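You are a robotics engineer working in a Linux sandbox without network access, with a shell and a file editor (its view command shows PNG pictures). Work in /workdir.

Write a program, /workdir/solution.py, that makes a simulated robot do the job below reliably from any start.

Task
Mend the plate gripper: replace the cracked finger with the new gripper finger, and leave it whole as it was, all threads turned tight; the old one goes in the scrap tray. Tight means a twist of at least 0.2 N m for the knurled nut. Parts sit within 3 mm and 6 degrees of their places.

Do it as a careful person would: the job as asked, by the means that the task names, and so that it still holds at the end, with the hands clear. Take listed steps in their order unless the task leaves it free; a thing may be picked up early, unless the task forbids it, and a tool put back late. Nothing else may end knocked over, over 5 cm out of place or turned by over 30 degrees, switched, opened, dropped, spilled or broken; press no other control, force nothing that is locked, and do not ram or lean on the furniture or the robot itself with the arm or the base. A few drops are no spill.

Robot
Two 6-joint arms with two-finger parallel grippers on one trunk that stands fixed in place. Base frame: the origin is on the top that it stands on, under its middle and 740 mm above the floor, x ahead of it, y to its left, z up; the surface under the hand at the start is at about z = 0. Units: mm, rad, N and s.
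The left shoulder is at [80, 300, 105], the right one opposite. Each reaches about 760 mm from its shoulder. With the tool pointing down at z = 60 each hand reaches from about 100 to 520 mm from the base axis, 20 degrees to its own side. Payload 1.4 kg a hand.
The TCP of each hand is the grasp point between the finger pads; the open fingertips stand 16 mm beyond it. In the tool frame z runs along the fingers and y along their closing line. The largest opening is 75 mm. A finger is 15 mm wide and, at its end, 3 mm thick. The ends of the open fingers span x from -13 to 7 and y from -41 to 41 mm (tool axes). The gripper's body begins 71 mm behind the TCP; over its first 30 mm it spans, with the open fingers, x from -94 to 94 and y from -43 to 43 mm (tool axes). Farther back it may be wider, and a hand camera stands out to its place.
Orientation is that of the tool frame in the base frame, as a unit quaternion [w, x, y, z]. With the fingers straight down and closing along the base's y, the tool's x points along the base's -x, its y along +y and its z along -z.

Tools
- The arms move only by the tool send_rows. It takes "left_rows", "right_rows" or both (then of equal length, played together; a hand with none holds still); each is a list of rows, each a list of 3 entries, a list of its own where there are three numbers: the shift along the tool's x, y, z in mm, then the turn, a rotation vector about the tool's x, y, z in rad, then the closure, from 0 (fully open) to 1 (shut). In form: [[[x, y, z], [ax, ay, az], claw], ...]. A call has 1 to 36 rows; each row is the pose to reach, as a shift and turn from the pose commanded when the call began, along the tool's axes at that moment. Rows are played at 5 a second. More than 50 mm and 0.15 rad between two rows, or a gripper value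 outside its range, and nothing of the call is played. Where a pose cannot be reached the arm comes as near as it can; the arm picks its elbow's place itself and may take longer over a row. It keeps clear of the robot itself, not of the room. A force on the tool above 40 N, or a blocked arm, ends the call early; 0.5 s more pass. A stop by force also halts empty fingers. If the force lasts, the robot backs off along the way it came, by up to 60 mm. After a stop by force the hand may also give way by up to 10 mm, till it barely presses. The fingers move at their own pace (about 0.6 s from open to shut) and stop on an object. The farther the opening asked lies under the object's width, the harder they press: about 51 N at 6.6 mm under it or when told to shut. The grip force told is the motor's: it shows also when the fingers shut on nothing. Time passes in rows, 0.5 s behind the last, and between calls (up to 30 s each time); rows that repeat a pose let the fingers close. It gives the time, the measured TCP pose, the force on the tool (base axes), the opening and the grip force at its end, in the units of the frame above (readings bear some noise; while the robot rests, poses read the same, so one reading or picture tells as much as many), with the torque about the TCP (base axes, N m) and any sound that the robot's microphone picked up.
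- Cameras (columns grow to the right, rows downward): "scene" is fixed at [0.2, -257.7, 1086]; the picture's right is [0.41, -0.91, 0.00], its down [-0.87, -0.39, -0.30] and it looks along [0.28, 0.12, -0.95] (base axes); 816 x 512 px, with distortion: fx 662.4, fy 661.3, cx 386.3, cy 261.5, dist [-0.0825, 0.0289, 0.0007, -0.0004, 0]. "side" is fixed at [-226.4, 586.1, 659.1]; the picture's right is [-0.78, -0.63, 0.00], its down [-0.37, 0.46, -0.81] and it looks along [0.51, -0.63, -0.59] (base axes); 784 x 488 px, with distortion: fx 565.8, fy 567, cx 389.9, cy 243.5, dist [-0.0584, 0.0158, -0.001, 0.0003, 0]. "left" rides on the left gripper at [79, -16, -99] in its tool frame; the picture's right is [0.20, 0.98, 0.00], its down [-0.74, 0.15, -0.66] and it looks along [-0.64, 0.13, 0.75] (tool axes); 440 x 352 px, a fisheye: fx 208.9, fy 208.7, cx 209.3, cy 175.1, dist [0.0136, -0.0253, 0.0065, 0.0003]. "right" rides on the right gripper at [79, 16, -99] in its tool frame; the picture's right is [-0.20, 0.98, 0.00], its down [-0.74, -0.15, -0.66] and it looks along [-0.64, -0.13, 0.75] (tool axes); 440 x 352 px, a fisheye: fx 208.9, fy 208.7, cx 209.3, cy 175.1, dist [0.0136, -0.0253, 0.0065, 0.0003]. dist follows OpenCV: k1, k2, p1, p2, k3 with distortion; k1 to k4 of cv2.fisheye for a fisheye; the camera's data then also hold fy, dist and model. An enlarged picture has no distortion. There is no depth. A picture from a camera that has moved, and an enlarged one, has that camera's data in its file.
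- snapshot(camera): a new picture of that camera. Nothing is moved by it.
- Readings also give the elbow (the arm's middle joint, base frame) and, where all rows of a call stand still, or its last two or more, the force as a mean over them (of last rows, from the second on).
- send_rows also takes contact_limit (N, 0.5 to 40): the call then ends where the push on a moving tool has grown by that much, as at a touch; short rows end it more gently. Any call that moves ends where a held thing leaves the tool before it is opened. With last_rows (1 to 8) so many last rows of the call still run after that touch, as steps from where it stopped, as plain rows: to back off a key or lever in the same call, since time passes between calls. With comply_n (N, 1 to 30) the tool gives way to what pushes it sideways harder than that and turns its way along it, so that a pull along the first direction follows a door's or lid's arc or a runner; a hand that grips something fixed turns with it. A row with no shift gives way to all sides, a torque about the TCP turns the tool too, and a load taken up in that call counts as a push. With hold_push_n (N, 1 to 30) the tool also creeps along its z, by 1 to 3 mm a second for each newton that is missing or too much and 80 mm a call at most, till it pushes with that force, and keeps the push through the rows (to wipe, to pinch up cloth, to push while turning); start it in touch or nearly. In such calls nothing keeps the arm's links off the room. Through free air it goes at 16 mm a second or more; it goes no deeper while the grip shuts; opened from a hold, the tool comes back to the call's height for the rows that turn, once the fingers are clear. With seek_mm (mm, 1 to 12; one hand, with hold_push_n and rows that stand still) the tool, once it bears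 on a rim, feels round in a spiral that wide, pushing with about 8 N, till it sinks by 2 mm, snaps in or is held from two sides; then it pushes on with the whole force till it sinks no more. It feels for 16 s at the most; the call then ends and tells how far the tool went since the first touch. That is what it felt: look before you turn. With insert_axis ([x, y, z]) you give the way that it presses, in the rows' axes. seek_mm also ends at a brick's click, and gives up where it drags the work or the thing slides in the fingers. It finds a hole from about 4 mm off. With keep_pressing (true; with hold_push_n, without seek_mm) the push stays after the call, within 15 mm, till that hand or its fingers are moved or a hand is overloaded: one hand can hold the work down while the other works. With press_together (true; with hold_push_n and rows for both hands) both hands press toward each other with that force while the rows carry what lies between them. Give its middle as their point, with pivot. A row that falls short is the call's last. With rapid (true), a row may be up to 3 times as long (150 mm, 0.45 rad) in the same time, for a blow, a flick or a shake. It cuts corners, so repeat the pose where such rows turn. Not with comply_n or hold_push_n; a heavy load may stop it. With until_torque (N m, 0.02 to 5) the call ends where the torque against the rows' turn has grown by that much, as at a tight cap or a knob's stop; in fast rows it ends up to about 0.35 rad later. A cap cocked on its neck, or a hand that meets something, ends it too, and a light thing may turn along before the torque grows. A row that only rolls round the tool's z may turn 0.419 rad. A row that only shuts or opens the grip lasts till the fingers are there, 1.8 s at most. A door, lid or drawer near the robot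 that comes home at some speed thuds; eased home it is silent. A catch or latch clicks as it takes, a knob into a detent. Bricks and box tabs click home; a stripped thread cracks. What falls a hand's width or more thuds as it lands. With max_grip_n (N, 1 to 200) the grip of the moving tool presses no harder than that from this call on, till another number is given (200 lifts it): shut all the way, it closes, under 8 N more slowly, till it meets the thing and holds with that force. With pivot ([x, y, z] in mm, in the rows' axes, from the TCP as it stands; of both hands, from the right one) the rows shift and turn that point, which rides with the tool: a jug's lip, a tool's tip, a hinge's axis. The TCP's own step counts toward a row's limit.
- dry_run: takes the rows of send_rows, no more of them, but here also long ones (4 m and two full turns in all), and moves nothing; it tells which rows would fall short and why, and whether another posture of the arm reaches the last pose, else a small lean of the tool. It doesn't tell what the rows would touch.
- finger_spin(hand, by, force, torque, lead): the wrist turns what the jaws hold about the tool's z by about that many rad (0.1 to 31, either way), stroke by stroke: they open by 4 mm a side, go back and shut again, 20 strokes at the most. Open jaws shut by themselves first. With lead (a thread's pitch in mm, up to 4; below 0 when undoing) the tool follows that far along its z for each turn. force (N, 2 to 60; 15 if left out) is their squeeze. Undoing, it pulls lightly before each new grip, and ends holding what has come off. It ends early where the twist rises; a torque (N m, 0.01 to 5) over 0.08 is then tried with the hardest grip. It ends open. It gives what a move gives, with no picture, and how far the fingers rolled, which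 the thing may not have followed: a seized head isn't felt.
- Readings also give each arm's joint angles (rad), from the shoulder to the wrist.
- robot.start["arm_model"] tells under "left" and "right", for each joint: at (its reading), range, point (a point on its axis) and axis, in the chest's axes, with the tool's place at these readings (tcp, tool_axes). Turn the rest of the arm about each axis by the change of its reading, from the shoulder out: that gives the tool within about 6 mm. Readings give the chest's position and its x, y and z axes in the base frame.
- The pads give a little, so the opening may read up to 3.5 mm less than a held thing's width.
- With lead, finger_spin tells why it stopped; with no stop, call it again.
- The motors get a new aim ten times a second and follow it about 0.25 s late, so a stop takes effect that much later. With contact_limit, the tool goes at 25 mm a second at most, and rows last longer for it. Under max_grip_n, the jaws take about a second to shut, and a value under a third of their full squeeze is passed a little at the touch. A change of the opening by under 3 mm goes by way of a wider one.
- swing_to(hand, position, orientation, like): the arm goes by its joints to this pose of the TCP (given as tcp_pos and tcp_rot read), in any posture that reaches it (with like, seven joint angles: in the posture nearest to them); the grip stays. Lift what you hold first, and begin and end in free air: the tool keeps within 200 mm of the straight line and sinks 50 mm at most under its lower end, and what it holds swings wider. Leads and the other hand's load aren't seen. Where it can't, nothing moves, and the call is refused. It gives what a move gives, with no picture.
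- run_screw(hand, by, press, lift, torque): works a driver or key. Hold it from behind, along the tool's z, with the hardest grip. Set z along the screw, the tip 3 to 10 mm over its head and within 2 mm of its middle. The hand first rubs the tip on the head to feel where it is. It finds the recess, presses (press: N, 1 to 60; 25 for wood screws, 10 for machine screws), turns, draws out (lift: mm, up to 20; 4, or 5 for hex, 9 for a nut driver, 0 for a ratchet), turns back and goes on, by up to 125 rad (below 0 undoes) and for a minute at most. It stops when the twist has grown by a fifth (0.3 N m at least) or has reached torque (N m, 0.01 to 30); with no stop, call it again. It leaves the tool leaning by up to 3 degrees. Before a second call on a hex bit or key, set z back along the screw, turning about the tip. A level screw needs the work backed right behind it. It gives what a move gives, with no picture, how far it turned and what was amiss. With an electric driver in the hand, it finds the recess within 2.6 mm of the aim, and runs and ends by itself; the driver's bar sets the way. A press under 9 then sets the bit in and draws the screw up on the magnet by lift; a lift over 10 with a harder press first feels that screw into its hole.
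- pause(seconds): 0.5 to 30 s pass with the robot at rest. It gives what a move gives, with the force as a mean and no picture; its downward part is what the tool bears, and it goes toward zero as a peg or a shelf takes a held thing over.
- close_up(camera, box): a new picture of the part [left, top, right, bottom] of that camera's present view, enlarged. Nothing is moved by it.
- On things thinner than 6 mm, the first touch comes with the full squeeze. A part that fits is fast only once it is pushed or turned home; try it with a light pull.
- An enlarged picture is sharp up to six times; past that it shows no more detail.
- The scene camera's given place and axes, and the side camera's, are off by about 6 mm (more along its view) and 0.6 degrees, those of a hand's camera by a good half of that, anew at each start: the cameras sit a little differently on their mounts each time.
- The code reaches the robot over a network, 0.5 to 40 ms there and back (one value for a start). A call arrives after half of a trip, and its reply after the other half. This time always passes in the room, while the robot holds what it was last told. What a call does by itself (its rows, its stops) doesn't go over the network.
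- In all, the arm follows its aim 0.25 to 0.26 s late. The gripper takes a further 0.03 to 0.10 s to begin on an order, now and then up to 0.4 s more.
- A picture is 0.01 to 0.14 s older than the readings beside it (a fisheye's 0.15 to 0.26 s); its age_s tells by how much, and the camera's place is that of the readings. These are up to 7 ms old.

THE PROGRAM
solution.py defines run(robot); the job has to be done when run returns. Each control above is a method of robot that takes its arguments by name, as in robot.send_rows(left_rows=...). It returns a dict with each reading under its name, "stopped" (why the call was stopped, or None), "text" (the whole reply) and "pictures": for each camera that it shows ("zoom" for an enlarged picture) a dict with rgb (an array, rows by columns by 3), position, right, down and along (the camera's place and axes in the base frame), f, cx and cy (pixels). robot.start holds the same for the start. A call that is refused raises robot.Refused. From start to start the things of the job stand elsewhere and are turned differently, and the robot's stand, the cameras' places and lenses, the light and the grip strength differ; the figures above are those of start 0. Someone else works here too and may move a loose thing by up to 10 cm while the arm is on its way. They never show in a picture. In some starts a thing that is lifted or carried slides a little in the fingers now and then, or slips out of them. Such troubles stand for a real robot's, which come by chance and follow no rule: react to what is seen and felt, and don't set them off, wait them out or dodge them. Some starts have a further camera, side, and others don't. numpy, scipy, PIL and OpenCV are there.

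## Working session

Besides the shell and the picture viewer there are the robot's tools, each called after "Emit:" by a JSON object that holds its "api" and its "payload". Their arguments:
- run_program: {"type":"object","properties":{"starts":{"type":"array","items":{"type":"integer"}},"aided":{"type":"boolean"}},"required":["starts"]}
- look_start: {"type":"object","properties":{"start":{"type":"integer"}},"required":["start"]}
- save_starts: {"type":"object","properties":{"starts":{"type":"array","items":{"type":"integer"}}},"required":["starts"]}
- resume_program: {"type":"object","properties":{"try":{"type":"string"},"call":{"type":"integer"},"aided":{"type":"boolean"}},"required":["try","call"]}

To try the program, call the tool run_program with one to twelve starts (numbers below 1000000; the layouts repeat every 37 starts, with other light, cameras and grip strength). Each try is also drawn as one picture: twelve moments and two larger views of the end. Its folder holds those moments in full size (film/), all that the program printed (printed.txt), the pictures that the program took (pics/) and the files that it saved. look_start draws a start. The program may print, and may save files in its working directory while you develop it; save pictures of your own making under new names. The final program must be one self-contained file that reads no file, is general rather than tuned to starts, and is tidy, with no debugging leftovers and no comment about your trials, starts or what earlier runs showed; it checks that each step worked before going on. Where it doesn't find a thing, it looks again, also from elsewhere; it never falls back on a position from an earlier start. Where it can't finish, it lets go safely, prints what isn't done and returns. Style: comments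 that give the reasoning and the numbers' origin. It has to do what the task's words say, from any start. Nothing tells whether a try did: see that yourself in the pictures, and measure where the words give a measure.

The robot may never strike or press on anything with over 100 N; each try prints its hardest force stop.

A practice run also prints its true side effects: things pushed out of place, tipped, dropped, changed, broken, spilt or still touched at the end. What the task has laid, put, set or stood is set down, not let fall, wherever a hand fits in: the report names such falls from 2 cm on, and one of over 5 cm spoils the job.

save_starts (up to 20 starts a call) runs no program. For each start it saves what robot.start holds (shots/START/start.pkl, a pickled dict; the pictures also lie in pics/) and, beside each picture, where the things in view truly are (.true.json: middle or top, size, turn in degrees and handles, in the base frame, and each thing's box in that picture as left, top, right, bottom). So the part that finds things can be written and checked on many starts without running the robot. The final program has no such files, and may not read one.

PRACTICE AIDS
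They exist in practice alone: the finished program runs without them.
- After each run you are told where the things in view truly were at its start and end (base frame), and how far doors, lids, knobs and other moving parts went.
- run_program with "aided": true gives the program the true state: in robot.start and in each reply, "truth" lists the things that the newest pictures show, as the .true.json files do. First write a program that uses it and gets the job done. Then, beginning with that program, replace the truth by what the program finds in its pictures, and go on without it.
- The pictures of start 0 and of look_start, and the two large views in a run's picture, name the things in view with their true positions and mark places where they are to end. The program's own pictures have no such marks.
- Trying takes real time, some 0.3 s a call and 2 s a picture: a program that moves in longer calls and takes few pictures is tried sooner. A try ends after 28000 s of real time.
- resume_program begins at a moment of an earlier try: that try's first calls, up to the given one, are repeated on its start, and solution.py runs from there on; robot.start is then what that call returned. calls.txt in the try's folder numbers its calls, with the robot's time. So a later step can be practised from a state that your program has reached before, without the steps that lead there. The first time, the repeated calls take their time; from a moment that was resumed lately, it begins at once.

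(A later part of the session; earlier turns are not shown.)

```bash
cd /workdir && cat src/b_vision.py src/c_models.py
```

```text
# ---------------------------------------------------------------- edge fitting

class View:
    """A picture, scaled down to a focal length of f at most, with its lens and the pose that
    the robot gives for its camera."""

    def __init__(self, picture, f=np.inf):
        self.f = min(f, picture["f"])
        scale = self.f / picture["f"]
        self.rgb = cv2.resize(picture["rgb"], None, fx=scale, fy=scale, interpolation=cv2.INTER_AREA)
        cx, cy = (np.array([picture["cx"], picture["cy"]]) + 0.5) * scale - 0.5
        self.K = np.array([[self.f, 0, cx], [0, picture.get("fy", picture["f"]) * scale, cy], [0, 0, 1]])
        self.model = picture.get("model")
        self.dist = np.array(picture.get("dist", np.zeros(5)), float)
        axes = np.array([picture["right"], picture["down"], picture["along"]]).T
        self.pose = pose(picture["position"], Rotation.from_matrix(axes).as_matrix())
        self.slopes = {}

    def pixels(self, P):
        """Where points given in camera axes appear."""
        if self.model == "fisheye":
            r = np.hypot(P[..., 0], P[..., 1]) + 1e-9
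            angle = np.arctan2(r, P[..., 2])
            bent = angle * np.polyval(np.r_[self.dist[::-1], 1], angle ** 2)
            x, y = P[..., 0] * bent / r, P[..., 1] * bent / r
        else:
            depth = np.maximum(P[..., 2], 1e-3)
            x, y = P[..., 0] / depth, P[..., 1] / depth
            k1, k2, p1, p2, k3 = self.dist
            r2 = x * x + y * y
            gain = np.polyval([k3, k2, k1, 1], r2)
            x, y = (x * gain + 2 * p1 * x * y + p2 * (r2 + 2 * x * x),
                    y * gain + 2 * p2 * x * y + p1 * (r2 + 2 * y * y))
        return np.stack([x, y], -1) * np.diag(self.K)[:2] + self.K[:2, 2]

    def rays(self, uv):
        undo = cv2.fisheye.undistortPoints if self.model == "fisheye" else cv2.undistortPoints
        xy = undo(np.asarray(uv, float).reshape(-1, 1, 2), self.K, self.dist).reshape(-1, 2)
        return unit(np.c_[xy, np.ones(len(xy))])

    def shows(self, uv, margin=3):
        h, w = self.rgb.shape[:2]
        off = np.abs(uv - [(w - 1) / 2, (h - 1) / 2])
        ok = (off < [w / 2 - margin, h / 2 - margin]).all(-1)
        if self.model == "fisheye":  # its picture is a disc as wide as the frame
            ok &= norm(off, axis=-1) < w / 2 - 4 - margin
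        return ok

    def slope(self, blur):
        """Colour gradients relative to the local brightness, so that shade matters little.
        A step of s in log colour gives a peak of about s."""
        if blur not in self.slopes:
            rgb = self.rgb.astype(np.float32)
            level = cv2.GaussianBlur(rgb, (0, 0), 2.5 * blur) + DARK_LEVEL
            soft = cv2.GaussianBlur(rgb, (0, 0), blur)
            self.slopes[blur] = [cv2.Sobel(soft, cv2.CV_32F, *way) * (2.5 * blur / 8) / level
                                 for way in ((1, 0), (0, 1))]
        return self.slopes[blur]


class Shape:
    """A rigid thing made of convex solids (corner points, colours), with points along its edges.
    A glossy one mirrors what is around it, so its edges may show as steps of any colour."""

    def __init__(self, solids, spacing=3.0, glossy=False):
        self.glossy = glossy
        self.planes, self.balls, points, ways = [], [], [], []
        self.colours = np.array([colours for _, colours in solids], float)
        self.corners = np.vstack([corners for corners, _ in solids])
        for corners, _ in solids:
            hull = ConvexHull(corners)
            faces = hull.equations
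            self.planes.append(faces[np.unique(faces.round(4) + 0.0, axis=0, return_index=True)[1]])
            self.balls.append(((corners.max(0) + corners.min(0)) / 2, norm(np.ptp(corners, axis=0)) / 2))
            for face, neighbours in enumerate(hull.neighbors):
                for k, other in enumerate(neighbours):
                    a, b = corners[np.delete(hull.simplices[face], k)]
                    if other > face and faces[face, :3] @ faces[other, :3] < 0.9999 and norm(b - a) > 0.3:
                        n = max(1, round(norm(b - a) / spacing))
                        points += [a + (b - a) * (i + 0.5) / n for i in range(n)]
                        ways += [unit(b - a)] * n
        self.points, self.ways = np.array(points), np.array(ways)
        self.middle = (self.corners.max(0) + self.corners.min(0)) / 2

    def room(self, points, far):
        """How near the nearest of some points comes, up to far; a little too near at corners."""
        for planes, (centre, radius) in zip(self.planes, self.balls):
            near = points[((points - centre) ** 2).sum(1) < max(radius + far, 0) ** 2]
            if len(near):
                far = min(far, (near @ planes[:, :3].T + planes[:, 3]).max(1).min())
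        return far


def cast(things, rays, up):
    """Depth and colour that rays from the camera meet among (shape, pose in camera) pairs."""
    depth = np.full(len(rays), np.inf)
    colour = np.tile(np.array(TABLE, float), (len(rays), 1))
    for shape, T in things:
        origin, ways, top = inv(T)[:3, 3], rays @ T[:3, :3], up @ T[:3, :3]
        for planes, (centre, radius), colours in zip(shape.planes, shape.balls, shape.colours):
            along = ways @ (centre - origin)
            near = np.flatnonzero(((centre - origin) @ (centre - origin) - along ** 2 < radius ** 2)
                                  & (along - radius < depth))
            if not len(near):
                continue
            facing = ways[near] @ planes[:, :3].T
            facing[np.abs(facing) < 1e-9] = 1e-9
            reach = -(planes[:, :3] @ origin + planes[:, 3]) / facing
            entries = np.where(facing < 0, reach, -np.inf)
            entry, leave = entries.max(1), np.where(facing > 0, reach, np.inf).min(1)
            hit = (0 < entry) & (entry < np.minimum(leave, depth[near]))
            depth[near[hit]] = entry[hit]
            sideways = planes[entries[hit].argmax(1), :3] @ top < 0.6
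            colour[near[hit]] = colours[sideways.astype(int)]
    return depth, colour


class Outline:
    """The edge points of a shape that a view should show, with the colour step across each."""

    def __init__(self, view, shape, T, others, up):
        self.view, self.glossy = view, shape.glossy
        P = apply(T, shape.points)
        seen = np.flatnonzero(view.shows(view.pixels(P)) & (P[:, 2] > 10))
        P, ways = P[seen], shape.ways[seen] @ T[:3, :3].T
        distance, rays = norm(P, axis=1), unit(P)
        across = np.cross(rays, ways)
        end_on = norm(across, axis=1) < 0.25
        across = unit(across)

        def sides(which, angle):
            offset = angle * across[which]
            depth, colour = cast([(shape, T)] + others,
                                 unit(np.vstack([rays[which] - offset, rays[which] + offset])), up)
            return depth.reshape(2, -1), np.log(colour + DARK_LEVEL).reshape(2, -1, 3)

        depth, colour = sides(slice(None), 0.05 / distance[:, None])
        step = colour[1] - colour[0]
        keep = np.flatnonzero((np.abs(depth.min(0) - distance) < 1) & (norm(step, axis=1) > 0.25) & ~end_on)
        # A face under 1.5 px wide blurs into the next one and would shift the edge.
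        keep = keep[np.abs(sides(keep, 1.5 / view.f)[1] - colour[:, keep]).sum((0, 2)) < 0.4]
        self.points = shape.points[seen[keep]]
        self.step, self.size = unit(step[keep]), norm(step[keep], axis=1)
        uv = view.pixels(P[keep])
        normals = unit(view.pixels(P[keep] + 0.1 * ways[keep]) - uv)[:, ::-1] * [-1, 1]
        side = ((view.pixels(P[keep] + 0.1 * across[keep]) - uv) * normals).sum(1)
        self.normals = normals * np.sign(side)[:, None]

    def strength(self, uv, blur, which=slice(None)):
        """How well the picture shows each point's step at its row of pixels uv."""
        uv, normals = uv.astype(np.float32), self.normals[which]
        gx, gy = [cv2.remap(g, uv[..., 0], uv[..., 1], cv2.INTER_LINEAR) for g in self.view.slope(blur)]
        nx, ny = normals[:, :1, None], normals[:, 1:, None]
        across, along = gx * nx + gy * ny, gy * nx - gx * ny
        if self.glossy:
            return norm(across, axis=-1) - norm(along, axis=-1)
        step = self.step[which, None]
        return (across * step).sum(-1) - 0.5 * np.abs((along * step).sum(-1))

    def some(self, most):
        return np.linspace(0, len(self.points) - 1, min(len(self.points), most)).astype(int)

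    def score(self, uv, blur, which):
        """The mean strength for each column of uv, capped so that no single edge decides."""
        return np.clip(self.strength(uv, blur, which), -0.15, 0.4).mean(0)

    def match(self, T, reach, blur):
        """Looks for each step within reach pixels across its edge; keeps places and weights."""
        uv = self.view.pixels(apply(T, self.points))
        offsets = np.arange(-reach - 1, reach + 1.01, 0.5)
        s = self.strength(uv[:, None] + offsets[None, :, None] * self.normals[:, None], blur)
        mid = s[:, 1:-1]
        peak = (mid >= s[:, :-2]) & (mid > s[:, 2:]) & (mid > 0.06)
        worth = peak * np.minimum(mid / self.size[:, None], 0.6) * np.exp(-0.5 * (offsets[1:-1] / reach) ** 2)
        best, row = worth.argmax(1) + 1, np.arange(len(s))
        a, b, c = s[row, best - 1], s[row, best], s[row, best + 1]
        offset = offsets[best] + 0.5 * np.clip(0.5 * (a - c) / np.minimum(a - 2 * b + c, -1e-6), -1, 1)
        self.found = uv + offset[:, None] * self.normals
        self.weight = (worth.max(1) > 0) * np.clip(b / 0.25, 0, 1)

    def misfit(self, T):
        return ((self.view.pixels(apply(T, self.points)) - self.found) * self.normals).sum(1)


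def lattice(reach, step):
    steps = np.arange(-(reach // step), reach // step + 1) * step
    return np.stack(np.meshgrid(steps, steps), -1).reshape(-1, 2)


def slide(outline, T, angle, rolls=(0,), scales=(1,)):
    """For a camera that is turned by up to that angle: the pose whose outline fits best."""
    view = outline.view
    blur = 2.0 if angle * view.f < 45 else 3.0
    which, shifts = outline.some(300), lattice(angle * view.f, blur)
    centre = apply(T, outline.points).mean(0)
    best = -np.inf
    for roll in rolls:
        for scale in scales:
            trial = pose(centre * scale, turn(unit(centre) * roll)) @ pose(-centre) @ T
            score = outline.score(view.pixels(apply(trial, outline.points[which]))[:, None] + shifts, blur, which)
            if score.max() > best:
                best, chosen, shift = score.max(), trial, shifts[score.argmax()]
    a, b = view.rays([view.pixels(centre), view.pixels(centre) + shift])
    return pose(rotation=turn(np.cross(a, b))) @ chosen


def sweep(outline, T, level, reach, blur=3.0):
    """For a thing that lies up to reach mm aside on a level (two axes): the best score and pose."""
    which = outline.some(120)
    shifts = lattice(reach, blur * norm(T[:3, 3]) / outline.view.f) @ level
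    score = outline.score(outline.view.pixels(apply(T, outline.points[which])[:, None] + shifts), blur, which)
    return score.max(), pose(shifts[score.argmax()]) @ T


class Fit:
    """The pose of a shape in a camera, fitted to the edges in one or more of its views.

    T is the first guess and prior the pose that is expected, within spread (three shifts and
    three turns, in the axes of frame). others are the things around it and up is the vertical.
    All are in camera axes. share tells how much of the outline was found, info how firmly the
    edges fix the pose.
    """

    def __init__(self, views, shape, T, prior, spread, frame, others, up):
        self.share, self.count, self.info = 0.0, 0, np.zeros((6, 6))
        scaled = adjoint(inv(frame) @ prior) / np.array(spread)[:, None]
        firmness = scaled.T @ scaled
        for reach in (8, 8, 5, 3, 2):
            self.outlines = [o for o in (Outline(v, shape, T, others, up) for v in views) if len(o.points) > 5]
            if not self.outlines:
                break
            for outline in self.outlines:
                outline.match(T, reach, max(0.8, reach / 4))
            scale = max(0.35, reach / 4)
            found = np.concatenate([o.weight for o in self.outlines])
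            for _ in range(4):
                r = self.misfit(T)
                J = np.stack([(self.misfit(T @ nudge(1e-4 * e)) - r) / 1e-4 for e in np.eye(6)], 1)
                # Far matches count little, and neighbours on one edge share about two thirds of their error.
                weight = 0.3 * found / (1 + (r / scale) ** 2) ** 2 / scale ** 2
                self.info = J.T @ (J * weight[:, None])
                pull = J.T @ (weight * r) + firmness @ twist(inv(prior) @ T)
                T = T @ nudge(-np.linalg.solve(self.info + firmness, pull))
            self.good = (found > 0) & (np.abs(self.misfit(T)) < 1)
            self.share, self.count = self.good.mean(), self.good.sum()
        self.T = T

    def misfit(self, T):
        return np.concatenate([o.misfit(T) for o in self.outlines])



def best_fit(view, shape, guesses, frame, reach, spread, others, up, prior=None):
    """Tries each guess up to reach mm aside along the x and y of frame, and fits the best few."""
    outlines = [(Outline(view, shape, T, others, up), T) for T in guesses]
    trials = [sweep(outline, T, frame[:3, :2].T, reach) for outline, T in outlines if len(outline.points) > 15]
    starts = [T for _, T in sorted(trials, key=lambda trial: -trial[0])[:4]] + [prior] * (prior is not None)
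    fits = [Fit([view], shape, T, T if prior is None else prior, spread, frame, others, up) for T in starts]
    return max(fits, key=lambda fit: fit.count * fit.share, default=None)

# ---------------------------------------------------------------- the things
# Sizes were measured by fitting these solids to pictures taken from all round; they hold to
# about 0.2 mm. Colours (top, side) are rough: only the way in which they change at an edge counts.

TABLE = (120, 142, 165)
STEEL = ((205, 198, 182), (140, 134, 120))
PLATE = ((140, 135, 120), (105, 100, 90))
RED = ((205, 62, 52), (140, 35, 28))
BLACK = ((30, 29, 27), (26, 25, 23))
KNOB = ((62, 60, 56), (38, 36, 34))
CASTING = ((68, 65, 60), (48, 46, 42))
RAIL = ((170, 165, 155), (80, 76, 70))
WHITE = ((248, 243, 230), (150, 146, 135))
YELLOW = ((225, 165, 30), (200, 145, 25))
BLUE = ((60, 115, 195), (35, 80, 160))
BROWN = ((165, 100, 68), (115, 65, 42))
PAPER = (235, 225, 200)
GRIPPER = ((42, 41, 40), (42, 41, 40))
DARK_LEVEL = 40  # added before ratios are taken, so that grain in dark parts doesn't count

SPAN = 116.0  # between the two studs
PIN = -22.0   # the locating pin, from its stud
FINGER_SEAT, CLAMP_SEAT, NUT_SEAT = 36.6, 47.3, 57.0  # heights of the parts' undersides
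FINGER_THICK, CLAMP_THICK, NUT_HEIGHT = 10.7, 9.7, 17.4
STUD_TOP, PIN_TOP = 70.0, 56.0
TRAY_FLOOR, REST_TOP = 4.0, 17.0
NUT_GRIP = 18.5


def prism(outline, z0, z1):
    return np.array([[x, y, z] for z in (z0, z1) for x, y in outline], float)


def box(x0, x1, y0, y1, z0, z1):
    return prism([(x0, y0), (x1, y0), (x1, y1), (x0, y1)], z0, z1)


def lathe(x, y, *rings, sides=16):
    """A round solid about (x, y), from (radius, height) pairs."""
    return np.array([[x + r * np.cos(a), y + r * np.sin(a), z] for r, z in rings
                     for a in np.arange(sides) * 2 * np.pi / sides])


def hole(x, radius, z, colour):
    """A hole is drawn as a dark spot."""
    return lathe(x, 0, (radius, z - 0.02), (radius, z + 0.02)), (colour, colour)


def rounded(x0, x1, y0, y1, z0, z1, r):
    """A box whose upright and upper edges are rounded."""
    centres = [(x1 - r, y1 - r), (x0 + r, y1 - r), (x0 + r, y0 + r), (x1 - r, y0 + r)]
    rings = [(r, z0)] + [(r * np.cos(e), z1 - r + r * np.sin(e)) for e in np.arange(4) * np.pi / 6]
    return np.array([[x + out * np.cos(a), y + out * np.sin(a), z] for out, z in rings
                     for k, (x, y) in enumerate(centres) for a in (2 * k + np.arange(3)) * np.pi / 4])


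# Each loose part has its origin in its underside, on the stud's axis, and x away from the finger's tip.

def finger_solids(body, pad):
    return [(prism([(11.4, -12.2), (11.4, 12.2), (-30, 12.2), (-40.2, 7.05), (-32.7, -11.95)], 0, FINGER_THICK), body),
            (prism([(-32.7, -11.95), (-40.2, 7.05), (-135, 7.05), (-135, -1.95), (-120, -8.9)], 0, FINGER_THICK), body),
            (box(-132, -98.1, 7.05, 10.9, 1.8, 9.4), pad)] + [
        hole(x, 3.6, z, (45, 38, 34)) for x in (0, PIN) for z in (0, FINGER_THICK)]


def clamp_solids():
    return [(box(-32.7, 10.7, -12.6, 12.6, 0, CLAMP_THICK), RED),
            hole(0, 3.8, CLAMP_THICK, (70, 18, 15)), hole(PIN, 3.8, CLAMP_THICK, (70, 18, 15))]


def nut_solids():
    return [(lathe(0, 0, (12.9, 4.3), (12.9, 16.6), (12.2, NUT_HEIGHT), sides=24), KNOB),
            (lathe(0, 0, (8, 0), (8, 4.3)), KNOB), hole(0, 3.2, NUT_HEIGHT, (18, 17, 16))]


def lifted(solids, height):
    return [(corners + [0, 0, height], colours) for corners, colours in solids]


def unit_solids():
    """The plate gripper without its nuts and what comes off. Its origin is on the table, under the stud of the
    side to be mended; x points to the motor and y to the other stud."""
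    def across(x0, x1, y, z0, z1):
        return box(x0, x1, y, SPAN - y, z0, z1)

    both = [(box(-33.7, 13.3, -13.65, 13.65, 27.5, FINGER_SEAT), BLACK),
            (lathe(-93.1, -21.95, (4, 6.8), (4, 7)), WHITE)]
    sound = lifted(finger_solids(WHITE, BLUE), FINGER_SEAT) + lifted(clamp_solids(), CLAMP_SEAT)
    pins = [(lathe(x, 0, (3, FINGER_SEAT), (3, top - 1.3), (1.8, top), sides=12), STEEL)
            for x, top in ((0, STUD_TOP), (PIN, PIN_TOP))]
    return both + pins + [(corners * [1, -1, 1] + [0, SPAN, 0], colours) for corners, colours in both + sound] + [
        (across(-123, 153.6, -31.8, 0, 6.8), PLATE), (across(-116.2, -103.95, -27.1, 6.8, 35.2), WHITE),
        (across(-23.2, 30.6, -20.95, 6.8, 19.1), CASTING), (across(-20.2, -13.1, -18.3, 19.1, 26), RAIL),
        (across(-0.05, 6.95, -18.3, 19.1, 26), RAIL), (rounded(30.8, 112.8, 14, SPAN - 14, 8.8, 62, 5.1), YELLOW),
        (across(141.2, 150.3, 8.8, 6.8, 74.9), (PLATE[0], (80, 76, 68)))]


def rest_solids():
    return [(box(-75, 75, -30, 30, 0, 4.8), STEEL)] + [
        (box(x - 4, x + 4, -30, 30, 4.8, REST_TOP), STEEL) for x in (-47.5, 47.5)]


def tray_solids():
    return [(box(-92, 92, -52, 52, 0, TRAY_FLOOR), RED)] + [
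        (corners * side, RED) for side in ([1, 1, 1], [-1, -1, 1])
        for corners in (box(-92, 92, 52, 55, 0, 30), box(92, 95, -52, 52, 0, 30))]


def leaflet_solids():
    """An A3 board that leans back on a stand; x points away from the reader."""
    board = [[x, y, z] for x, z in ((-94, 2), (-91, 0), (50, 267), (53, 265)) for y in (-210, 210)]
    stand = [[x, y, z] for x, z in ((-88, 0), (96, 0), (30, 215)) for y in (-150, 150)]
    return [(np.array(board, float), (PAPER, PAPER)), (np.array(stand, float), (TABLE, TABLE))]


def robot_solids():
    """The foot of the robot's post and the plates that its arms stand on, in the base frame."""
    return [(lathe(0, 0, (42, 0), (42, 30)), PLATE), (lathe(0, 0, (25, 30), (25, 300)), GRIPPER)] + [
        solid for y in (-300, 300) for solid in ((box(25, 97, y - 100, y + 100, 0, 12), PLATE),
                                                 (lathe(60, y, (45, 0), (45, 150)), GRIPPER))]


def jaw_solids(opening):
    """The robot's own two jaws, in tool axes."""
    kink = [[7.85, -0.3, -13.4], [7.85, 6.85, -13.4], [-16.9, 0, -1], [-16.9, 4.85, -1]]
    tip = [[7.55, 0, 13.8], [7.55, 2.2, 13.8], [-3.5, 0, 14.25], [-3.5, 1.6, 14.25]]
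    root = [[7.45, 1.75, -55], [7.45, 24.45, -55], [14.85, 1.75, -67], [14.85, 19.6, -67]]
    back = [[-65.5, y, z] for y in (3.1, 17.6) for z in (-57, -67)]
    return [((np.array(corners) + [0, opening / 2, 0]) * [1, side, 1], GRIPPER)
            for side in (1, -1) for corners in (tip + kink, kink + root + back)]


PALM = [(box(-75, 20, -50, 50, -100, -69), GRIPPER)]


def body_solids(eye):
    """The gripper's body as the task gives it, and its camera, at eye, on a stalk."""
    camera = np.vstack([box(-17, 17, -17, 17, -17, 17) + eye, [[0, 0, -190]]])
    return [(box(-94, 22, -50, 50, -190, -71), GRIPPER), (camera, GRIPPER)]
```

```bash
cd /workdir && cat src/e_eyes.py
```

```text
# ---------------------------------------------------------------- looking

def spots(view, camera, colour, size):
    """The pixels round which a patch of that colour, about size mm wide, is likeliest.
    Light and glare change how far a colour lies from the table's, but hardly in which direction."""
    def tone(rgb):
        logs = np.log(np.asarray(rgb, np.float32) + DARK_LEVEL)
        return logs - 0.75 * logs.mean(-1, keepdims=True)  # brightness counts less than hue

    uv = view.pixels(apply(inv(camera), TABLE_GRID))
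    columns, rows = uv[view.shows(uv)].astype(int).T
    way = tone(colour) - tone(TABLE)
    seen = (tone(view.rgb) - tone(np.median(view.rgb[rows, columns], axis=0))) / norm(way)
    along = seen @ unit(way)
    like = np.maximum(np.minimum(along, 1) - norm(seen - along[..., None] * unit(way), axis=-1), 0)
    return peaks(like, size * view.f / camera[2, 3])


def peaks(picture, size):
    soft = cv2.GaussianBlur(picture, (0, 0), max(0.8, size / 3))
    width = 2 * int(max(size / 2, 4)) + 1
    rows, columns = np.nonzero((soft >= cv2.dilate(soft, np.ones((width, width)))) & (soft > 0.03))
    return np.c_[columns, rows][np.argsort(-soft[rows, columns])]


def on_level(view, camera, uv, height):
    """Where the ray of a pixel meets a level plane; camera is the camera's true pose."""
    ray = camera[:3, :3] @ view.rays(uv)[0]
    return camera[:3, 3] + ray * (height - camera[2, 3]) / min(ray[2], -1e-3)


# The part of the table that the arms can work on.
TABLE_GRID = np.array([[x, y, 0] for x in range(80, 561, 20) for y in range(-480, 481, 20)], float)


class Thing:
    """A shape with its pose in the base frame, or in the tool's while a hand holds it.
    margin is the room to leave for what is not known of its place."""

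    def __init__(self, name, solids, spacing, margin=0.0, glossy=False):
        self.name, self.solids, self.shape, self.margin = name, solids, Shape(solids, spacing, glossy), margin
        self.T, self.holder = None, None

    def where(self):
        return self.T if self.holder is None else self.holder.tool() @ self.T

    def centre(self):
        return apply(self.where(), self.shape.middle)


class Part(Thing):
    """A thing that belongs at pose seat on the plate gripper. It can lie on the table with any of the
    rolls about its x axis, the right way up first. grips are the tool's poses on it, in groups that are
    equally good, the best first."""

    def __init__(self, name, solids, seat, rolls, grips, glossy=False):
        super().__init__(name, solids, 2.0, glossy=glossy)
        self.seat, self.grips, self.stances = seat, grips, []
        for roll in rolls:
            rolled = apply(nudge([0, 0, 0, roll, 0, 0]), self.shape.corners)
            self.stances.append(nudge(np.r_[-(rolled.max(0) + rolled.min(0))[:2] / 2, -rolled[:, 2].min(), roll, 0, 0]))

    def stance(self):
        """The stance nearest to its present pose."""
        return max(self.stances, key=lambda stance: stance[2, :3] @ self.where()[2, :3])

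    def width(self, grip):
        """What the jaws, which are 15 mm wide, hold at that grip."""
        points = apply(inv(grip), self.shape.points)
        return np.ptp(points[np.abs(points[:, 0]) < 7.5, 1])

    def opening(self, grip):
        return self.width(grip) + 18  # 9 mm a side allow for the arm's errors away from the plate gripper


def side_grips(x, y, thickness, heights, rolls):
    """Across a flat part, from either end; a leaning tool reaches farther out."""
    return [[nudge([x, y, thickness / 2, -roll, 0, 0]) @ downward((0, 0, z - thickness / 2), yaw, pitch)
             for yaw in (0, np.pi)] for roll in rolls for pitch in (0, 0.25, -0.25, 0.5) for z in heights]


class Bench:
    """What is known of the things on the table, and the ways of finding out more."""

    def __init__(self, robot):
        self.robot = robot
        self.arms = [Arm(robot, "right"), Arm(robot, "left")]
        self.unit = Thing("plate gripper", unit_solids(), 3.0)
        self.rest = Thing("spares rest", rest_solids(), 3.0, 1)
        self.tray = Thing("scrap tray", tray_solids(), 4.0, 2)
        self.leaflet = Thing("leaflet", leaflet_solids(), 12.0, 6)
        self.fixtures = Thing("robot", robot_solids(), 50.0, 15)
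        self.fixtures.T = np.eye(4)
        # The jaws' tips are 14 mm beyond the TCP: they stay 4.5 mm above the nut's underside and 2 mm
        # above the clamp's. A finger pivots in the jaws unless it is held at its centre of mass;
        # it is held deep in them where there is room below it.
        nut_grips = [[downward((0, 0, NUT_GRIP), yaw) for yaw in np.arange(12) * np.pi / 6]]
        self.nut, self.other_nut = [Part(name, nut_solids(), flat(0, y, NUT_SEAT), (0, np.pi / 2, np.pi), nut_grips, True)
                                    for name, y in (("knurled nut", 0), ("other knurled nut", SPAN))]
        rolls = (0, np.pi / 2, -np.pi / 2, np.pi)
        self.clamp = Part("clamp", clamp_solids(), flat(0, 0, CLAMP_SEAT), rolls[:2],
                          side_grips(PIN / 2, 0, CLAMP_THICK, [16.2], rolls[:2]))
        self.old, self.new = [Part(name, finger_solids(*colours), flat(0, 0, FINGER_SEAT), rolls,
                                   side_grips(-57.5, -2, FINGER_THICK, [8.4, 16.2], rolls))
                              for name, colours in (("cracked finger", (STEEL, BROWN)), ("new finger", (WHITE, BLUE)))]
        self.parts = [self.nut, self.clamp, self.old, self.new]
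        self.things = [self.unit, self.other_nut, self.fixtures, self.leaflet, self.tray, self.rest] + self.parts
        self.scene = View(robot.start["pictures"]["scene"])
        self.overhead = self.scene.pose  # the scene camera's true pose

    def seat(self, part):
        return self.unit.T @ part.seat

    def on_stud(self, T):
        return norm((T - self.unit.T)[:2, 3]) < 5 and FINGER_SEAT - 5 < T[2, 3] < STUD_TOP + 5

    def seated(self, part, height=0.0):
        """Is it on its stud and its pin, and down to that height? The nut is round, so its yaw doesn't count."""
        off = twist(inv(raised(self.seat(part), height)) @ part.where())
        return norm(off[:2]) < 2.5 and off[2] < 2 and (tilt(part.where()) if part is self.nut else norm(off[3:])) < 0.07

    def around(self, camera, subject, arm=None):
        """What may hide the subject or lie behind it, in the axes of an arm's camera or the scene's."""
        back = inv(camera)
        others = [(t.shape, back @ t.where()) for t in self.things if t is not subject and t.T is not None]
        if arm:
            return others + [(Shape(jaw_solids(arm.opening) + PALM, 500), inv(arm.eye))]
        return others + [(Shape(a.solids(), 500), back) for a in self.arms]

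    def picture(self, camera):
        return View(self.robot.snapshot(camera=camera)["pictures"][camera])

    def enlarged(self, points, arm=None):
        """An enlarged picture of some points, given in the axes of an arm's camera or the scene's."""
        lens = arm.lens if arm else self.scene
        size, uv = np.array(lens.rgb.shape[1::-1]), lens.pixels(points)
        low = np.clip(uv.min(0) - 20, 0, size - 70)
        box = np.r_[low, np.clip(uv.max(0) + 20, low + 70, size)].astype(int).tolist()
        picture = self.robot.close_up(camera=arm.side if arm else "scene", box=box)["pictures"]["zoom"]
        # Pixels finer than 0.5 mm would only show what the solids leave out, such as the nut's knurls.
        return View(picture, (2 if arm else 1.5) * points[:, 2].mean())

    # -- with the scene camera

    def hunt(self, thing, shape, point, stances, reach):
        """The best fit of a shape within reach mm of a point, at any yaw. A stance is its pose about that point."""
        back = inv(self.overhead)
        radius = norm(apply(stances[0], shape.corners)[:, :2], axis=1).max()
        view = self.enlarged(apply(back, point + lathe(0, 0, (radius + reach / 2, 0))))
        n = int(np.pi * radius * view.f / (4.5 * norm(apply(back, point)))) + 1  # its ends are within 4.5 px of a guess
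        guesses = [back @ flat(*point, 2 * np.pi * k / n) @ stance for stance in stances for k in range(n)]
        # The camera's given place is off by about 8 mm and 0.01 rad until the plate gripper has been seen.
        spread = [20, 20, 8, 0.01, 0.01, 0.2] if thing is self.unit else [20, 20, 2, 0.01, 0.01, 0.2]
        return best_fit(view, shape, guesses, back @ pose(point), reach, spread,
                        self.around(self.overhead, thing), self.overhead[2, :3])

    def search(self, thing, colour, size, mark, reach, shape=None):
        """Finds a thing that stands on the table by a patch of colour, size mm wide, at its point mark."""
        view = self.picture("scene")
        others, best, tried = self.around(self.overhead, thing), None, 0
        for uv in spots(view, self.overhead, colour, size):
            point = on_level(view, self.overhead, uv, mark[2])
            hidden = np.isfinite(cast(others, view.rays(uv), self.overhead[2, :3])[0][0])
            if hidden or norm((TABLE_GRID - point)[:, :2], axis=1).min() > 150:
                continue
            fit, tried = self.hunt(thing, shape or thing.shape, point, [pose(-np.array(mark))], reach), tried + 1
            if fit and fit.share > 0.5 and fit.count > 50 and (best is None or fit.share > best.share):
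                best = fit
            if tried == 5 or best and best.share > 0.6:
                break
        if best:
            T = self.overhead @ best.T
            thing.T = flat(*T[:2, 3], 0, heading(T))
            if thing is self.unit:
                self.overhead = thing.T @ inv(best.T)
        return best is not None

    def find_unit(self):
        whole = self.unit.solids + [(apply(part.seat, corners), colours) for part in (
            self.old, self.clamp, self.nut, self.other_nut) for corners, colours in part.solids]
        return self.search(self.unit, YELLOW[0], 80, (72, SPAN / 2, 62), 30, Shape(whole, 10))

    def find_leaflet(self):
        return self.search(self.leaflet, PAPER, 250, (-20, 0, 135), 150)

    def find_tray(self):
        return self.search(self.tray, RED[0], 110, (0, 0, 15), 40)

    def find_rest(self):
        return self.search(self.rest, WHITE[0], 60, (0, 0, 5), 45)

    def find_spare(self):
        if self.find_rest():
            fit = self.hunt(self.new, self.new.shape, self.rest.T[:3, 3] + [0, 0, REST_TOP],
                            self.new.stances[:1], 10)
            if fit and fit.share > 0.4:
                self.new.T = self.overhead @ fit.T
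                return True
        return False

    def rested(self, part, T):
        """Where a part comes to lie that is let down at pose T: its middle sinks as low as it can."""
        if self.on_stud(T) and T[2, 2] > 0.9:
            return T
        middle = apply(T, part.shape.middle)
        points = apply(T, part.shape.points)
        aside = points[:, :2] - middle[:2]
        # Seen from far above, and 2 mm within its outline, lest it is hung on something that it lies next to.
        above = pose((*middle[:2], 1e4))
        rays = unit(np.c_[aside - 2 * unit(aside), np.full(len(points), -1e4)])
        under = [(t.shape, inv(above) @ t.T) for t in self.things if t is not part and t.T is not None and not t.holder]
        ground = np.maximum(1e4 + cast(under, rays, np.array([0, 0, 1]))[0] * rays[:, 2], 0)
        rise, along_x, along_y = linprog([1, 0, 0], -np.c_[np.ones(len(points)), aside], points[:, 2] - ground,
                                         bounds=[(None, None), (-0.6, 0.6), (-0.6, 0.6)]).x
        return pose(middle + [0, 0, rise], turn([np.arctan(along_y), -np.arctan(along_x), 0])) @ pose(-middle) @ T

    def confirm(self, thing, T):
        """The fit of a thing in the scene's picture, if it lies at pose T to within a few mm."""
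        back = inv(self.overhead)
        fit = best_fit(self.enlarged(apply(back @ T, thing.shape.corners)), thing.shape, [back @ T],
                       back @ pose(apply(T, thing.shape.middle)), 6, [5, 5, 2, 0.02, 0.02, 0.1],
                       self.around(self.overhead, thing), self.overhead[2, :3])
        return fit if fit and fit.share > 0.45 else None

    def find_part(self, part, last):
        """Finds a part that was last at that pose: under that, or where the scene has changed."""
        view = self.picture("scene")
        change = norm(np.log((view.rgb + float(DARK_LEVEL)) / (self.first_scene.rgb + float(DARK_LEVEL))), axis=-1)
        size = np.ptp(part.shape.corners[:, 0]) / 2
        uv = peaks(np.minimum(change, 0.5) - 0.08, size * view.f / self.overhead[2, 3])
        points, origin = [apply(last, part.shape.middle)], self.overhead[:3, 3]
        if len(uv):
            depth = cast(self.around(self.overhead, part), view.rays(uv), self.overhead[2, :3])[0]
            rays = view.rays(uv) @ self.overhead[:3, :3].T
            seen = origin + rays * np.minimum(depth, -origin[2] / rays[:, 2])[:, None]
            points += sorted(seen[seen[:, 2] < 80], key=lambda point: norm(point - points[0]))[:8]
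        fits = [self.confirm(part, self.seat(part))] if norm((last - self.unit.T)[:2, 3]) < 30 else []
        for point in points:
            if any(fit and fit.share > 0.7 for fit in fits):
                break
            level = self.rested(part, flat(*point, heading(last)) @ part.stances[0])
            point = np.r_[point[:2], apply(level, part.shape.middle)[2] - part.shape.middle[2]]
            fit = self.hunt(part, part.shape, point, part.stances, 10 + size / 2)
            if fit and fit.share > 0.3:
                fits.append(self.confirm(part, self.rested(part, self.overhead @ fit.T)))
        best = max(filter(None, fits), key=lambda fit: fit.share * np.sqrt(fit.count), default=None)
        if best:
            part.T = self.rested(part, self.overhead @ best.T)
        return best is not None

    # -- with a hand's camera

    def calibrate_eye(self, arm):
        """Finds the hand camera's place on its mount from the outline of the open jaws."""
        given = inv(arm.eye)
        view = self.enlarged(apply(given, [[0, -45, -25], [0, 45, -25], [-30, 0, 0], [30, 0, 20]]), arm)
        jaws, palm = Shape(jaw_solids(75), 2), [(Shape(PALM, 500), given)]
        guess = slide(Outline(view, jaws, given, palm, -given[:3, 2]), given, 0.06)
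        fit = Fit([view], jaws, guess, given, [3.5] * 3 + [0.006] * 3, np.eye(4), palm, -given[:3, 2])
        if fit.share > 0.5:
            arm.eye = inv(fit.T)
        return fit.share > 0.5

    def locate(self, arm, close_views):
        """Corrects the arm's pose by the plate gripper, which is screwed down and level."""
        camera = arm.camera()
        prior = inv(camera) @ self.unit.T
        others, up = self.around(camera, self.unit, arm), prior[:3, 2]
        if len(Outline(arm.lens, self.unit.shape, prior, others, up).points) < 200:
            return False
        view = self.picture(arm.side)
        outline = Outline(view, self.unit.shape, prior, others, up)
        # An arm's readings are up to 6 degrees off at first, and under 2 once it has seen the unit.
        searches = [(0.04,)] * arm.calibrated + [(0.16, (-0.08, 0, 0.08), (0.93, 1, 1.07))]
        for search in searches:
            fit = Fit([view] + close_views, self.unit.shape, slide(outline, prior, *search), prior,
                      [20] * 3 + [0.1] * 3, prior, others, up)
            if fit.share > 0.55:
                tool = self.unit.T @ inv(fit.T) @ inv(arm.eye)
                G = adjoint(pose(-tool[:3, 3]) @ self.unit.T)
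                arm.learn(tool, G @ inv(fit.info + np.eye(6) * 1e-3) @ G.T + np.diag([0.1] * 3 + [0.001] * 3) ** 2)
                return True
        return False

    def measure(self, arm, thing, view):
        """Fits a thing to the hand's picture, near where it is thought to lie or to be held."""
        camera = arm.camera()
        T, prior = inv(camera) @ thing.where(), None
        # The picture tells little of a small part's distance, so what is known besides has to fix that.
        if thing.holder:  # it may have slid a little along the pads or pivoted between them
            frame, prior = inv(arm.eye) @ nudge([0, 0, 0, np.pi / 2, 0, 0]), inv(arm.eye) @ thing.held
            spread = [3, 1, 1, 0.03, 0.03, 0.03] if thing is self.nut else [3, 1.5, 1.5, 0.04, 0.04, 0.15]
        elif self.on_stud(thing.T):
            frame, prior, spread = T, T, [0.6, 0.6, 4, 0.03, 0.03, 0.05]
        else:
            frame, spread = inv(camera) @ pose(thing.centre()), [8, 8, 1, 0.02, 0.02, 0.15]
        step = 3 / norm(np.ptp(thing.shape.corners, axis=0) / 2)  # moves its ends by 3 mm
        turns = [0] if thing is self.nut else range(-4, 5)
        guesses = [frame @ flat(0, 0, 0, k * step) @ inv(frame) @ T for k in turns]
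        fit = best_fit(view, thing.shape, guesses, frame, 12, spread, self.around(camera, thing, arm), camera[2, :3], prior)
        if fit is None or fit.share < 0.4:
            return False
        thing.T = (arm.eye if thing.holder else camera) @ fit.T
        return True

    def look(self, arm, thing=None):
        """Sets an arm, and a thing, right by the hand's camera; tells whether that or else the unit was seen."""
        arm.read(self.robot.pause(seconds=0.5))  # the arm creeps on by up to 2 mm after a move
        views = [self.enlarged(apply(inv(arm.camera()) @ thing.where(), thing.shape.corners), arm)] if thing else []
        located = self.locate(arm, views)
        return self.measure(arm, thing, views[0]) if thing else located
```

```bash
cd /workdir && cat src/f_plan.py src/g_hands.py
```

```text
# ---------------------------------------------------------------- getting about

HOVER = 30  # a hand looks from this far above its work: the jaws' tips then clear a part by 10 mm or more
FLOAT = 10  # a deep grip's tips touch the ground 6 mm before the part does
# What a plan leaves unused of each joint's range, for corrections by the camera (rad).
SPARE_RANGE = np.array([0.05, 0.05, 0.1, 0.02, 0.05, 0.15])


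class Planner(Bench):
    """Chooses grips, places and routes that keep the hand clear of everything."""

    def room(self, points, besides=None):
        """How far some points keep from the things that stand about, up to 50 mm; the table doesn't count."""
        return min(t.shape.room(apply(inv(t.T), points), 50 + t.margin) - t.margin for t in self.things
                   if t.T is not None and t.holder is None and t is not besides)

    def clear(self, arm, tool, opening, part):
        """Can the hand be there, on that part, with its joints and its jaws free?"""
        outward = unit((tool[:3, 3] - arm.base)[:2]) @ tool[:2, 2]
        # A quick test first: upright, the tool reaches 450 mm from the arm's base; leaning, 350 mm a rad more.
        if (tool[2, 2] > -0.4 or arm.distance(tool[:3, 3]) > 460 + 400 * outward
                or abs(wrapped(arm.bearing(tool[:3, 3]) - heading(tool) + np.pi)) > 2.2):
            return False
        q, points = arm.joints(tool), apply(tool, arm.hull(opening))
        return (q is not None and (np.minimum(q - arm.low, arm.high - q) > SPARE_RANGE).all()
                and min(points[:, 2].min(), self.room(points, part)) > 1)

    def serves(self, arm, part, grip, T):
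        """Can that arm hold the part so at pose T, lift it straight off, and get away from the tall things?"""
        opening = part.opening(grip)
        return (all(self.clear(arm, raised(T @ grip, height), opening, part) for height in (0, self.lift_off(T)))
                and self.room(apply(raised(T @ grip, 100), arm.hull(opening)), part) > 18)

    def lift_off(self, T):
        """How far a part at pose T has to rise to be free of the stud or the ground."""
        return STUD_TOP + 5 - T[2, 3] if self.on_stud(T) else 15

    def free_places(self, part, near, yaws):
        """Poses on the bare table with 35 mm all round for the jaws, nearest first."""
        for point in TABLE_GRID[np.argsort(norm((TABLE_GRID - near)[:, :2], axis=1))]:
            if self.room(point[None] + [0, 0, 3], part) > 45:
                for yaw in yaws:
                    T = flat(*point, yaw) @ part.stance()
                    if self.room(apply(T, part.shape.points), part) > 35:
                        yield T

    def options(self, part):
        """All ways of holding a part: the best grips first, each with the nearer arm first."""
        arms = sorted(self.arms, key=lambda arm: arm.distance(self.unit.T[:3, 3]))
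        return [(arm, grip) for group in part.grips for arm in arms for grip in group]

    def plan(self, part, goals, float_by):
        """An arm, a grip and the pose to take the part to: a goal, or else a place on the table from
        which another grip or the other arm gets it there. The jaws may let go float_by above a goal."""
        def reaching(options, T, height=0):
            return (option for option in options if self.serves(option[0], part, option[1], raised(T, height)))

        givers = [(part.holder, inv(part.T))] if part.holder else list(reaching(self.options(part), part.T))
        if not givers:
            raise Trouble("no hand gets at the %s" % part.name)
        for giver in givers:
            for goal in goals:
                if any(reaching([giver], goal, float_by)):
                    return giver + (goal, True)
        takers = [option for option in self.options(part) if any(any(reaching([option], goal, float_by)) for goal in goals)]
        between = (part.centre() + apply(goals[0], part.shape.middle)) / 2
        yaws = heading(part.where()) + np.array([0, 1, -1, 2, -2, 3, -3, 4, -4, 5, -5, 6]) * np.pi / 6
        for place in self.free_places(part, between, yaws) if takers else ():
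            giver = next(reaching(givers, place, FLOAT), None)
            if giver and any(reaching(takers, place)):
                return giver + (place, False)
        raise Trouble("no way was found to carry the %s" % part.name)

    def route(self, arm, goal):
        """Joint angles of the lowest free way to a pose: up, across and down, and where
        something tall is in the way, round it with the arm drawn in."""
        points = arm.hull(arm.opening)
        if arm.load:
            points = np.vstack([points, apply(arm.load.T, arm.load.shape.points[::3])])
        # Friction lets a moving hand stray by some 8 mm, and an arm that has not seen the unit is 15 mm off.
        need = min(14 if arm.calibrated else 28, self.room(apply(raised(arm.tool(), 190 - arm.height()), points)) - 3)

        def drawn_in(T):
            return pose(-unit((T[:3, 3] - arm.base) * [1, 1, 0]) * max(arm.distance(T[:3, 3]) - 220, 0)) @ T

        def free(q):
            placed = apply(arm.tool(q), points)
            return min(placed[:, 2].min(), self.room(placed)) > need

        start, last = arm.tool(), arm.joints(goal)
        last = arm.joints(goal, lean=True) if last is None else last
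        for detour in (False, True) if last is not None else ():
            for height in np.arange(min(start[2, 3], goal[2, 3]), 190, 10):
                ends = [raised(T, max(height - T[2, 3], 0)) for T in (start, goal)]
                poses = [ends[0]] + [drawn_in(T) for T in ends] * detour + [ends[1]]
                corners = [arm.joints(T, near, True) for T, near in zip(poses, [arm.q, arm.q, last, last][::1 if detour else 3])]
                if all(q is not None and free(q) for q in corners) and all(
                        free(q) for a, b in zip(corners, corners[1:]) for q in arm.between(a, b, 20)):
                    return corners + [last]
        return None

    def travel(self, arm, goal):
        corners = self.route(arm, goal)
        if corners is None:
            raise Trouble("the %s hand has no free way" % arm.side)
        # The arm follows 0.25 s late: it is given a row more at each corner, so as not to cut it.
        path = [q for a, b in zip([arm.q] + corners, corners) for q in arm.between(a, b, 24 if arm.load else 36) + [b]]
        if arm.follow(path):
            raise Lost(None)

    def park(self, arm):
        """Swings an arm out to its own side as far as it can, where it hides nothing and leaves the other one room."""
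        for bearing in np.sign(arm.base[1]) * np.array([1.4, 1.0, 0.6, 0.3, 0]):
            goal = flat(*arm.base, bearing) @ downward((220, 0, 130))
            if norm(gap(arm.tool(), goal)[:3]) < 30:
                return
            if self.route(arm, goal):
                return self.travel(arm, goal)

    def use(self, arm):
        """Makes way for an arm. The first time, it finds out how its camera and its joints are off."""
        for other in self.arms:
            if other is not arm:
                self.park(other)
        bearing = arm.bearing(self.unit.T[:3, 3])
        reach = np.clip(arm.distance(self.unit.T[:3, 3]) - 30, 220, 330)
        eye_known = arm.calibrated
        for aside, back in ((0, 0), (0.25, 30), (-0.25, 30), (0, 70)):
            if arm.calibrated:
                return
            eye_known = eye_known or self.calibrate_eye(arm)
            self.travel(arm, flat(*arm.base, bearing + aside) @ downward((reach - back, 0, 135), -2 * aside))
            arm.calibrated = eye_known and self.look(arm)
        if not arm.calibrated:
            raise Trouble("the %s hand's camera doesn't find the plate gripper" % arm.side)

    def survey(self):
        """Finds everything with the scene camera, the arms first drawn in and then swung aside."""
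        for arm in self.arms:
            arm.go(flat(*arm.base, arm.bearing(arm.tool()[:3, 3])) @ downward((220, 0, 135)), 150)
        self.find_unit()
        self.find_leaflet()
        for arm in self.arms:
            self.park(arm)
        if self.unit.T is None and not self.find_unit():
            raise Trouble("the plate gripper was not found")
        for part in (self.nut, self.other_nut, self.clamp, self.old):
            part.T = self.seat(part)
        if self.leaflet.T is None:
            self.find_leaflet()
        for find, thing in ((self.find_tray, self.tray), (self.find_spare, self.new)):
            if not (find() or find()):
                raise Trouble("the %s was not found" % thing.name)
        self.first_scene = self.picture("scene")

    def review(self, lost):
        """With the arms out of the way, finds the lost thing again, and whatever else has moved."""
        loose = [t for t in [self.leaflet, self.tray, self.rest] + self.parts
                 if t.T is not None and not t.holder and (t is lost or not self.on_stud(t.T))]
        last = {thing: thing.T for thing in loose}
        if lost in self.parts and not lost.holder:
            lost.T = None
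        for arm in self.arms:
            if arm.height() < 110:
                arm.go(raised(arm.tool(), 30), 40)
            self.park(arm)
        missing = [thing for thing in loose if thing.T is None or not self.confirm(thing, thing.T)]
        for thing in missing:
            thing.T = None
        finders = {self.leaflet: self.find_leaflet, self.tray: self.find_tray, self.rest: self.find_rest}
        for thing in missing:
            if not (finders[thing]() if thing in finders else self.find_part(thing, last[thing])):
                raise Trouble("the %s was not found again" % thing.name)


# ---------------------------------------------------------------- handling parts

class Handler(Planner):
    """Takes parts up, carries them and puts them down or on, looking before and after each move."""

    def expect(self, arm, thing):
        if not self.look(arm, thing):
            raise Lost(thing)

    def close_on(self, arm, part, grip):
        arm.grip(0)
        if abs(arm.opening - part.width(grip)) > 3.5:  # more than the pads give
            arm.grip(part.opening(grip))
            raise Lost(part)

    def take(self, arm, part, grip):
        """Notes that the shut jaws hold a part; they have drawn it to their middle."""
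        part.T, part.holder = inv(arm.tool()) @ part.T, arm
        part.T[1, 3] -= apply(part.T, grip[:3, 3])[1]
        part.held, arm.load, arm.held_width = part.T, part, arm.opening

    def let_go(self, arm):
        part = arm.load
        part.T, part.holder, arm.load = part.where(), None, None
        arm.relax()
        arm.grip(part.opening(inv(part.held)))

    def pick(self, arm, part, grip):
        self.use(arm)
        arm.grip(part.opening(grip))
        self.travel(arm, raised(part.T @ grip, HOVER))
        for _ in range(3):
            self.expect(arm, part)
            above = raised(part.T @ grip, HOVER - 8)
            aside = norm(gap(arm.tool(), above)[:2])
            arm.go(above)
            if aside < 4:  # else the picture was taken too far aside to trust
                break
        goal, lift = part.T @ grip, self.lift_off(part.T)
        if arm.go(goal, 40) or arm.height() > goal[2, 3] + 6:  # a jaw has landed on something
            raise Lost(part)
        arm.settle(goal, 1.0)
        self.close_on(arm, part, grip)
        self.take(arm, part, grip)
        arm.go(raised(goal, lift + 3), 30)
        self.look(arm, part)

    def lay(self, arm, part, goal):
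        """Sets the held part down on a level surface."""
        self.travel(arm, raised(goal @ inv(part.T), 22))
        self.look(arm, part)
        tool = goal @ inv(part.T)
        tips = apply(tool, arm.hull(arm.opening))[:, 2].min()
        # Aimed 3 mm too low, which is about 3 N on this soft arm, so that it surely touches.
        arm.go(raised(tool, max(apply(goal, part.shape.corners)[:, 2].min() - tips, 0) - 3), 30, hold=2)
        self.let_go(arm)
        part.T = goal
        arm.go(raised(tool, HOVER))
        self.expect(arm, part)

    def lower(self, arm, part, seat, top, aim, enough):
        """Lowers the held part over a pin whose top is at that height; tells whether it got under enough.
        A pin's chamfer catches 1.8 mm, and the gears' play may leave the hand farther off than that. The arm
        is too soft to slide a part about on the pin, so it lifts it and aims anew by what the picture shows."""
        allowance = np.zeros(6)
        for attempt in range(5):
            for height in [top + 3, aim][attempt == 0:]:
                arm.go(moved(raised(seat, height - seat[2, 3]), allowance) @ inv(part.T), 20)
            self.look(arm, part)
            at = part.where()
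            if at[2, 3] < enough:
                return True
            if abs(at[2, 3] - top) < 5:  # it stands on the pin, which tells its distance from the camera
                ray = at[:3, 3] - arm.camera()[:3, 3]
                at = pose(ray * (top - at[2, 3]) / ray[2]) @ at
                part.T = part.held = inv(arm.tool()) @ at
            allowance = np.clip(allowance + 0.7 * gap(at, seat) * [1, 1, 0, 0, 0, 1], -4, 4)
        return False

    def insert(self, arm, part, seat):
        """Lowers the held part over the stud, by the sight of both in one picture; tells whether it went on."""
        def above_stud(height):
            return raised(seat, STUD_TOP + height - seat[2, 3]) @ inv(part.T)

        self.travel(arm, above_stud(14))
        for height in (5, 3):
            self.look(arm, part)
            arm.go(above_stud(height), 20)
        # The soft arm presses with about 1 N for each mm that it is aimed too low. The nut stops on its thread.
        if self.lower(arm, part, seat, STUD_TOP, STUD_TOP - 7, STUD_TOP - 3.5) and (
                part is self.nut or self.lower(arm, part, seat, PIN_TOP, seat[2, 3] - 5, seat[2, 3] + 3)):
            return True
        arm.go(above_stud(10), 30)
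        return False

    def bring(self, part, goals, float_by):
        """Gets a part into a hand that can take it to one of the goals; gives the arm and that goal."""
        for _ in range(3):
            arm, grip, goal, final = self.plan(part, goals, float_by)
            if not part.holder:
                self.pick(arm, part, grip)
            if final:
                return arm, goal
            self.lay(arm, part, goal)
        raise Trouble("no way was found to carry the %s" % part.name)

    def set_aside(self, part):
        yaws = heading(part.where()) + np.array([0, 0.5, -0.5, 1, -1, 1.5, -1.5, 2, -2])
        arm, goal = self.bring(part, list(islice(self.free_places(part, part.centre(), yaws), 200)), FLOAT)
        self.lay(arm, part, goal)
```

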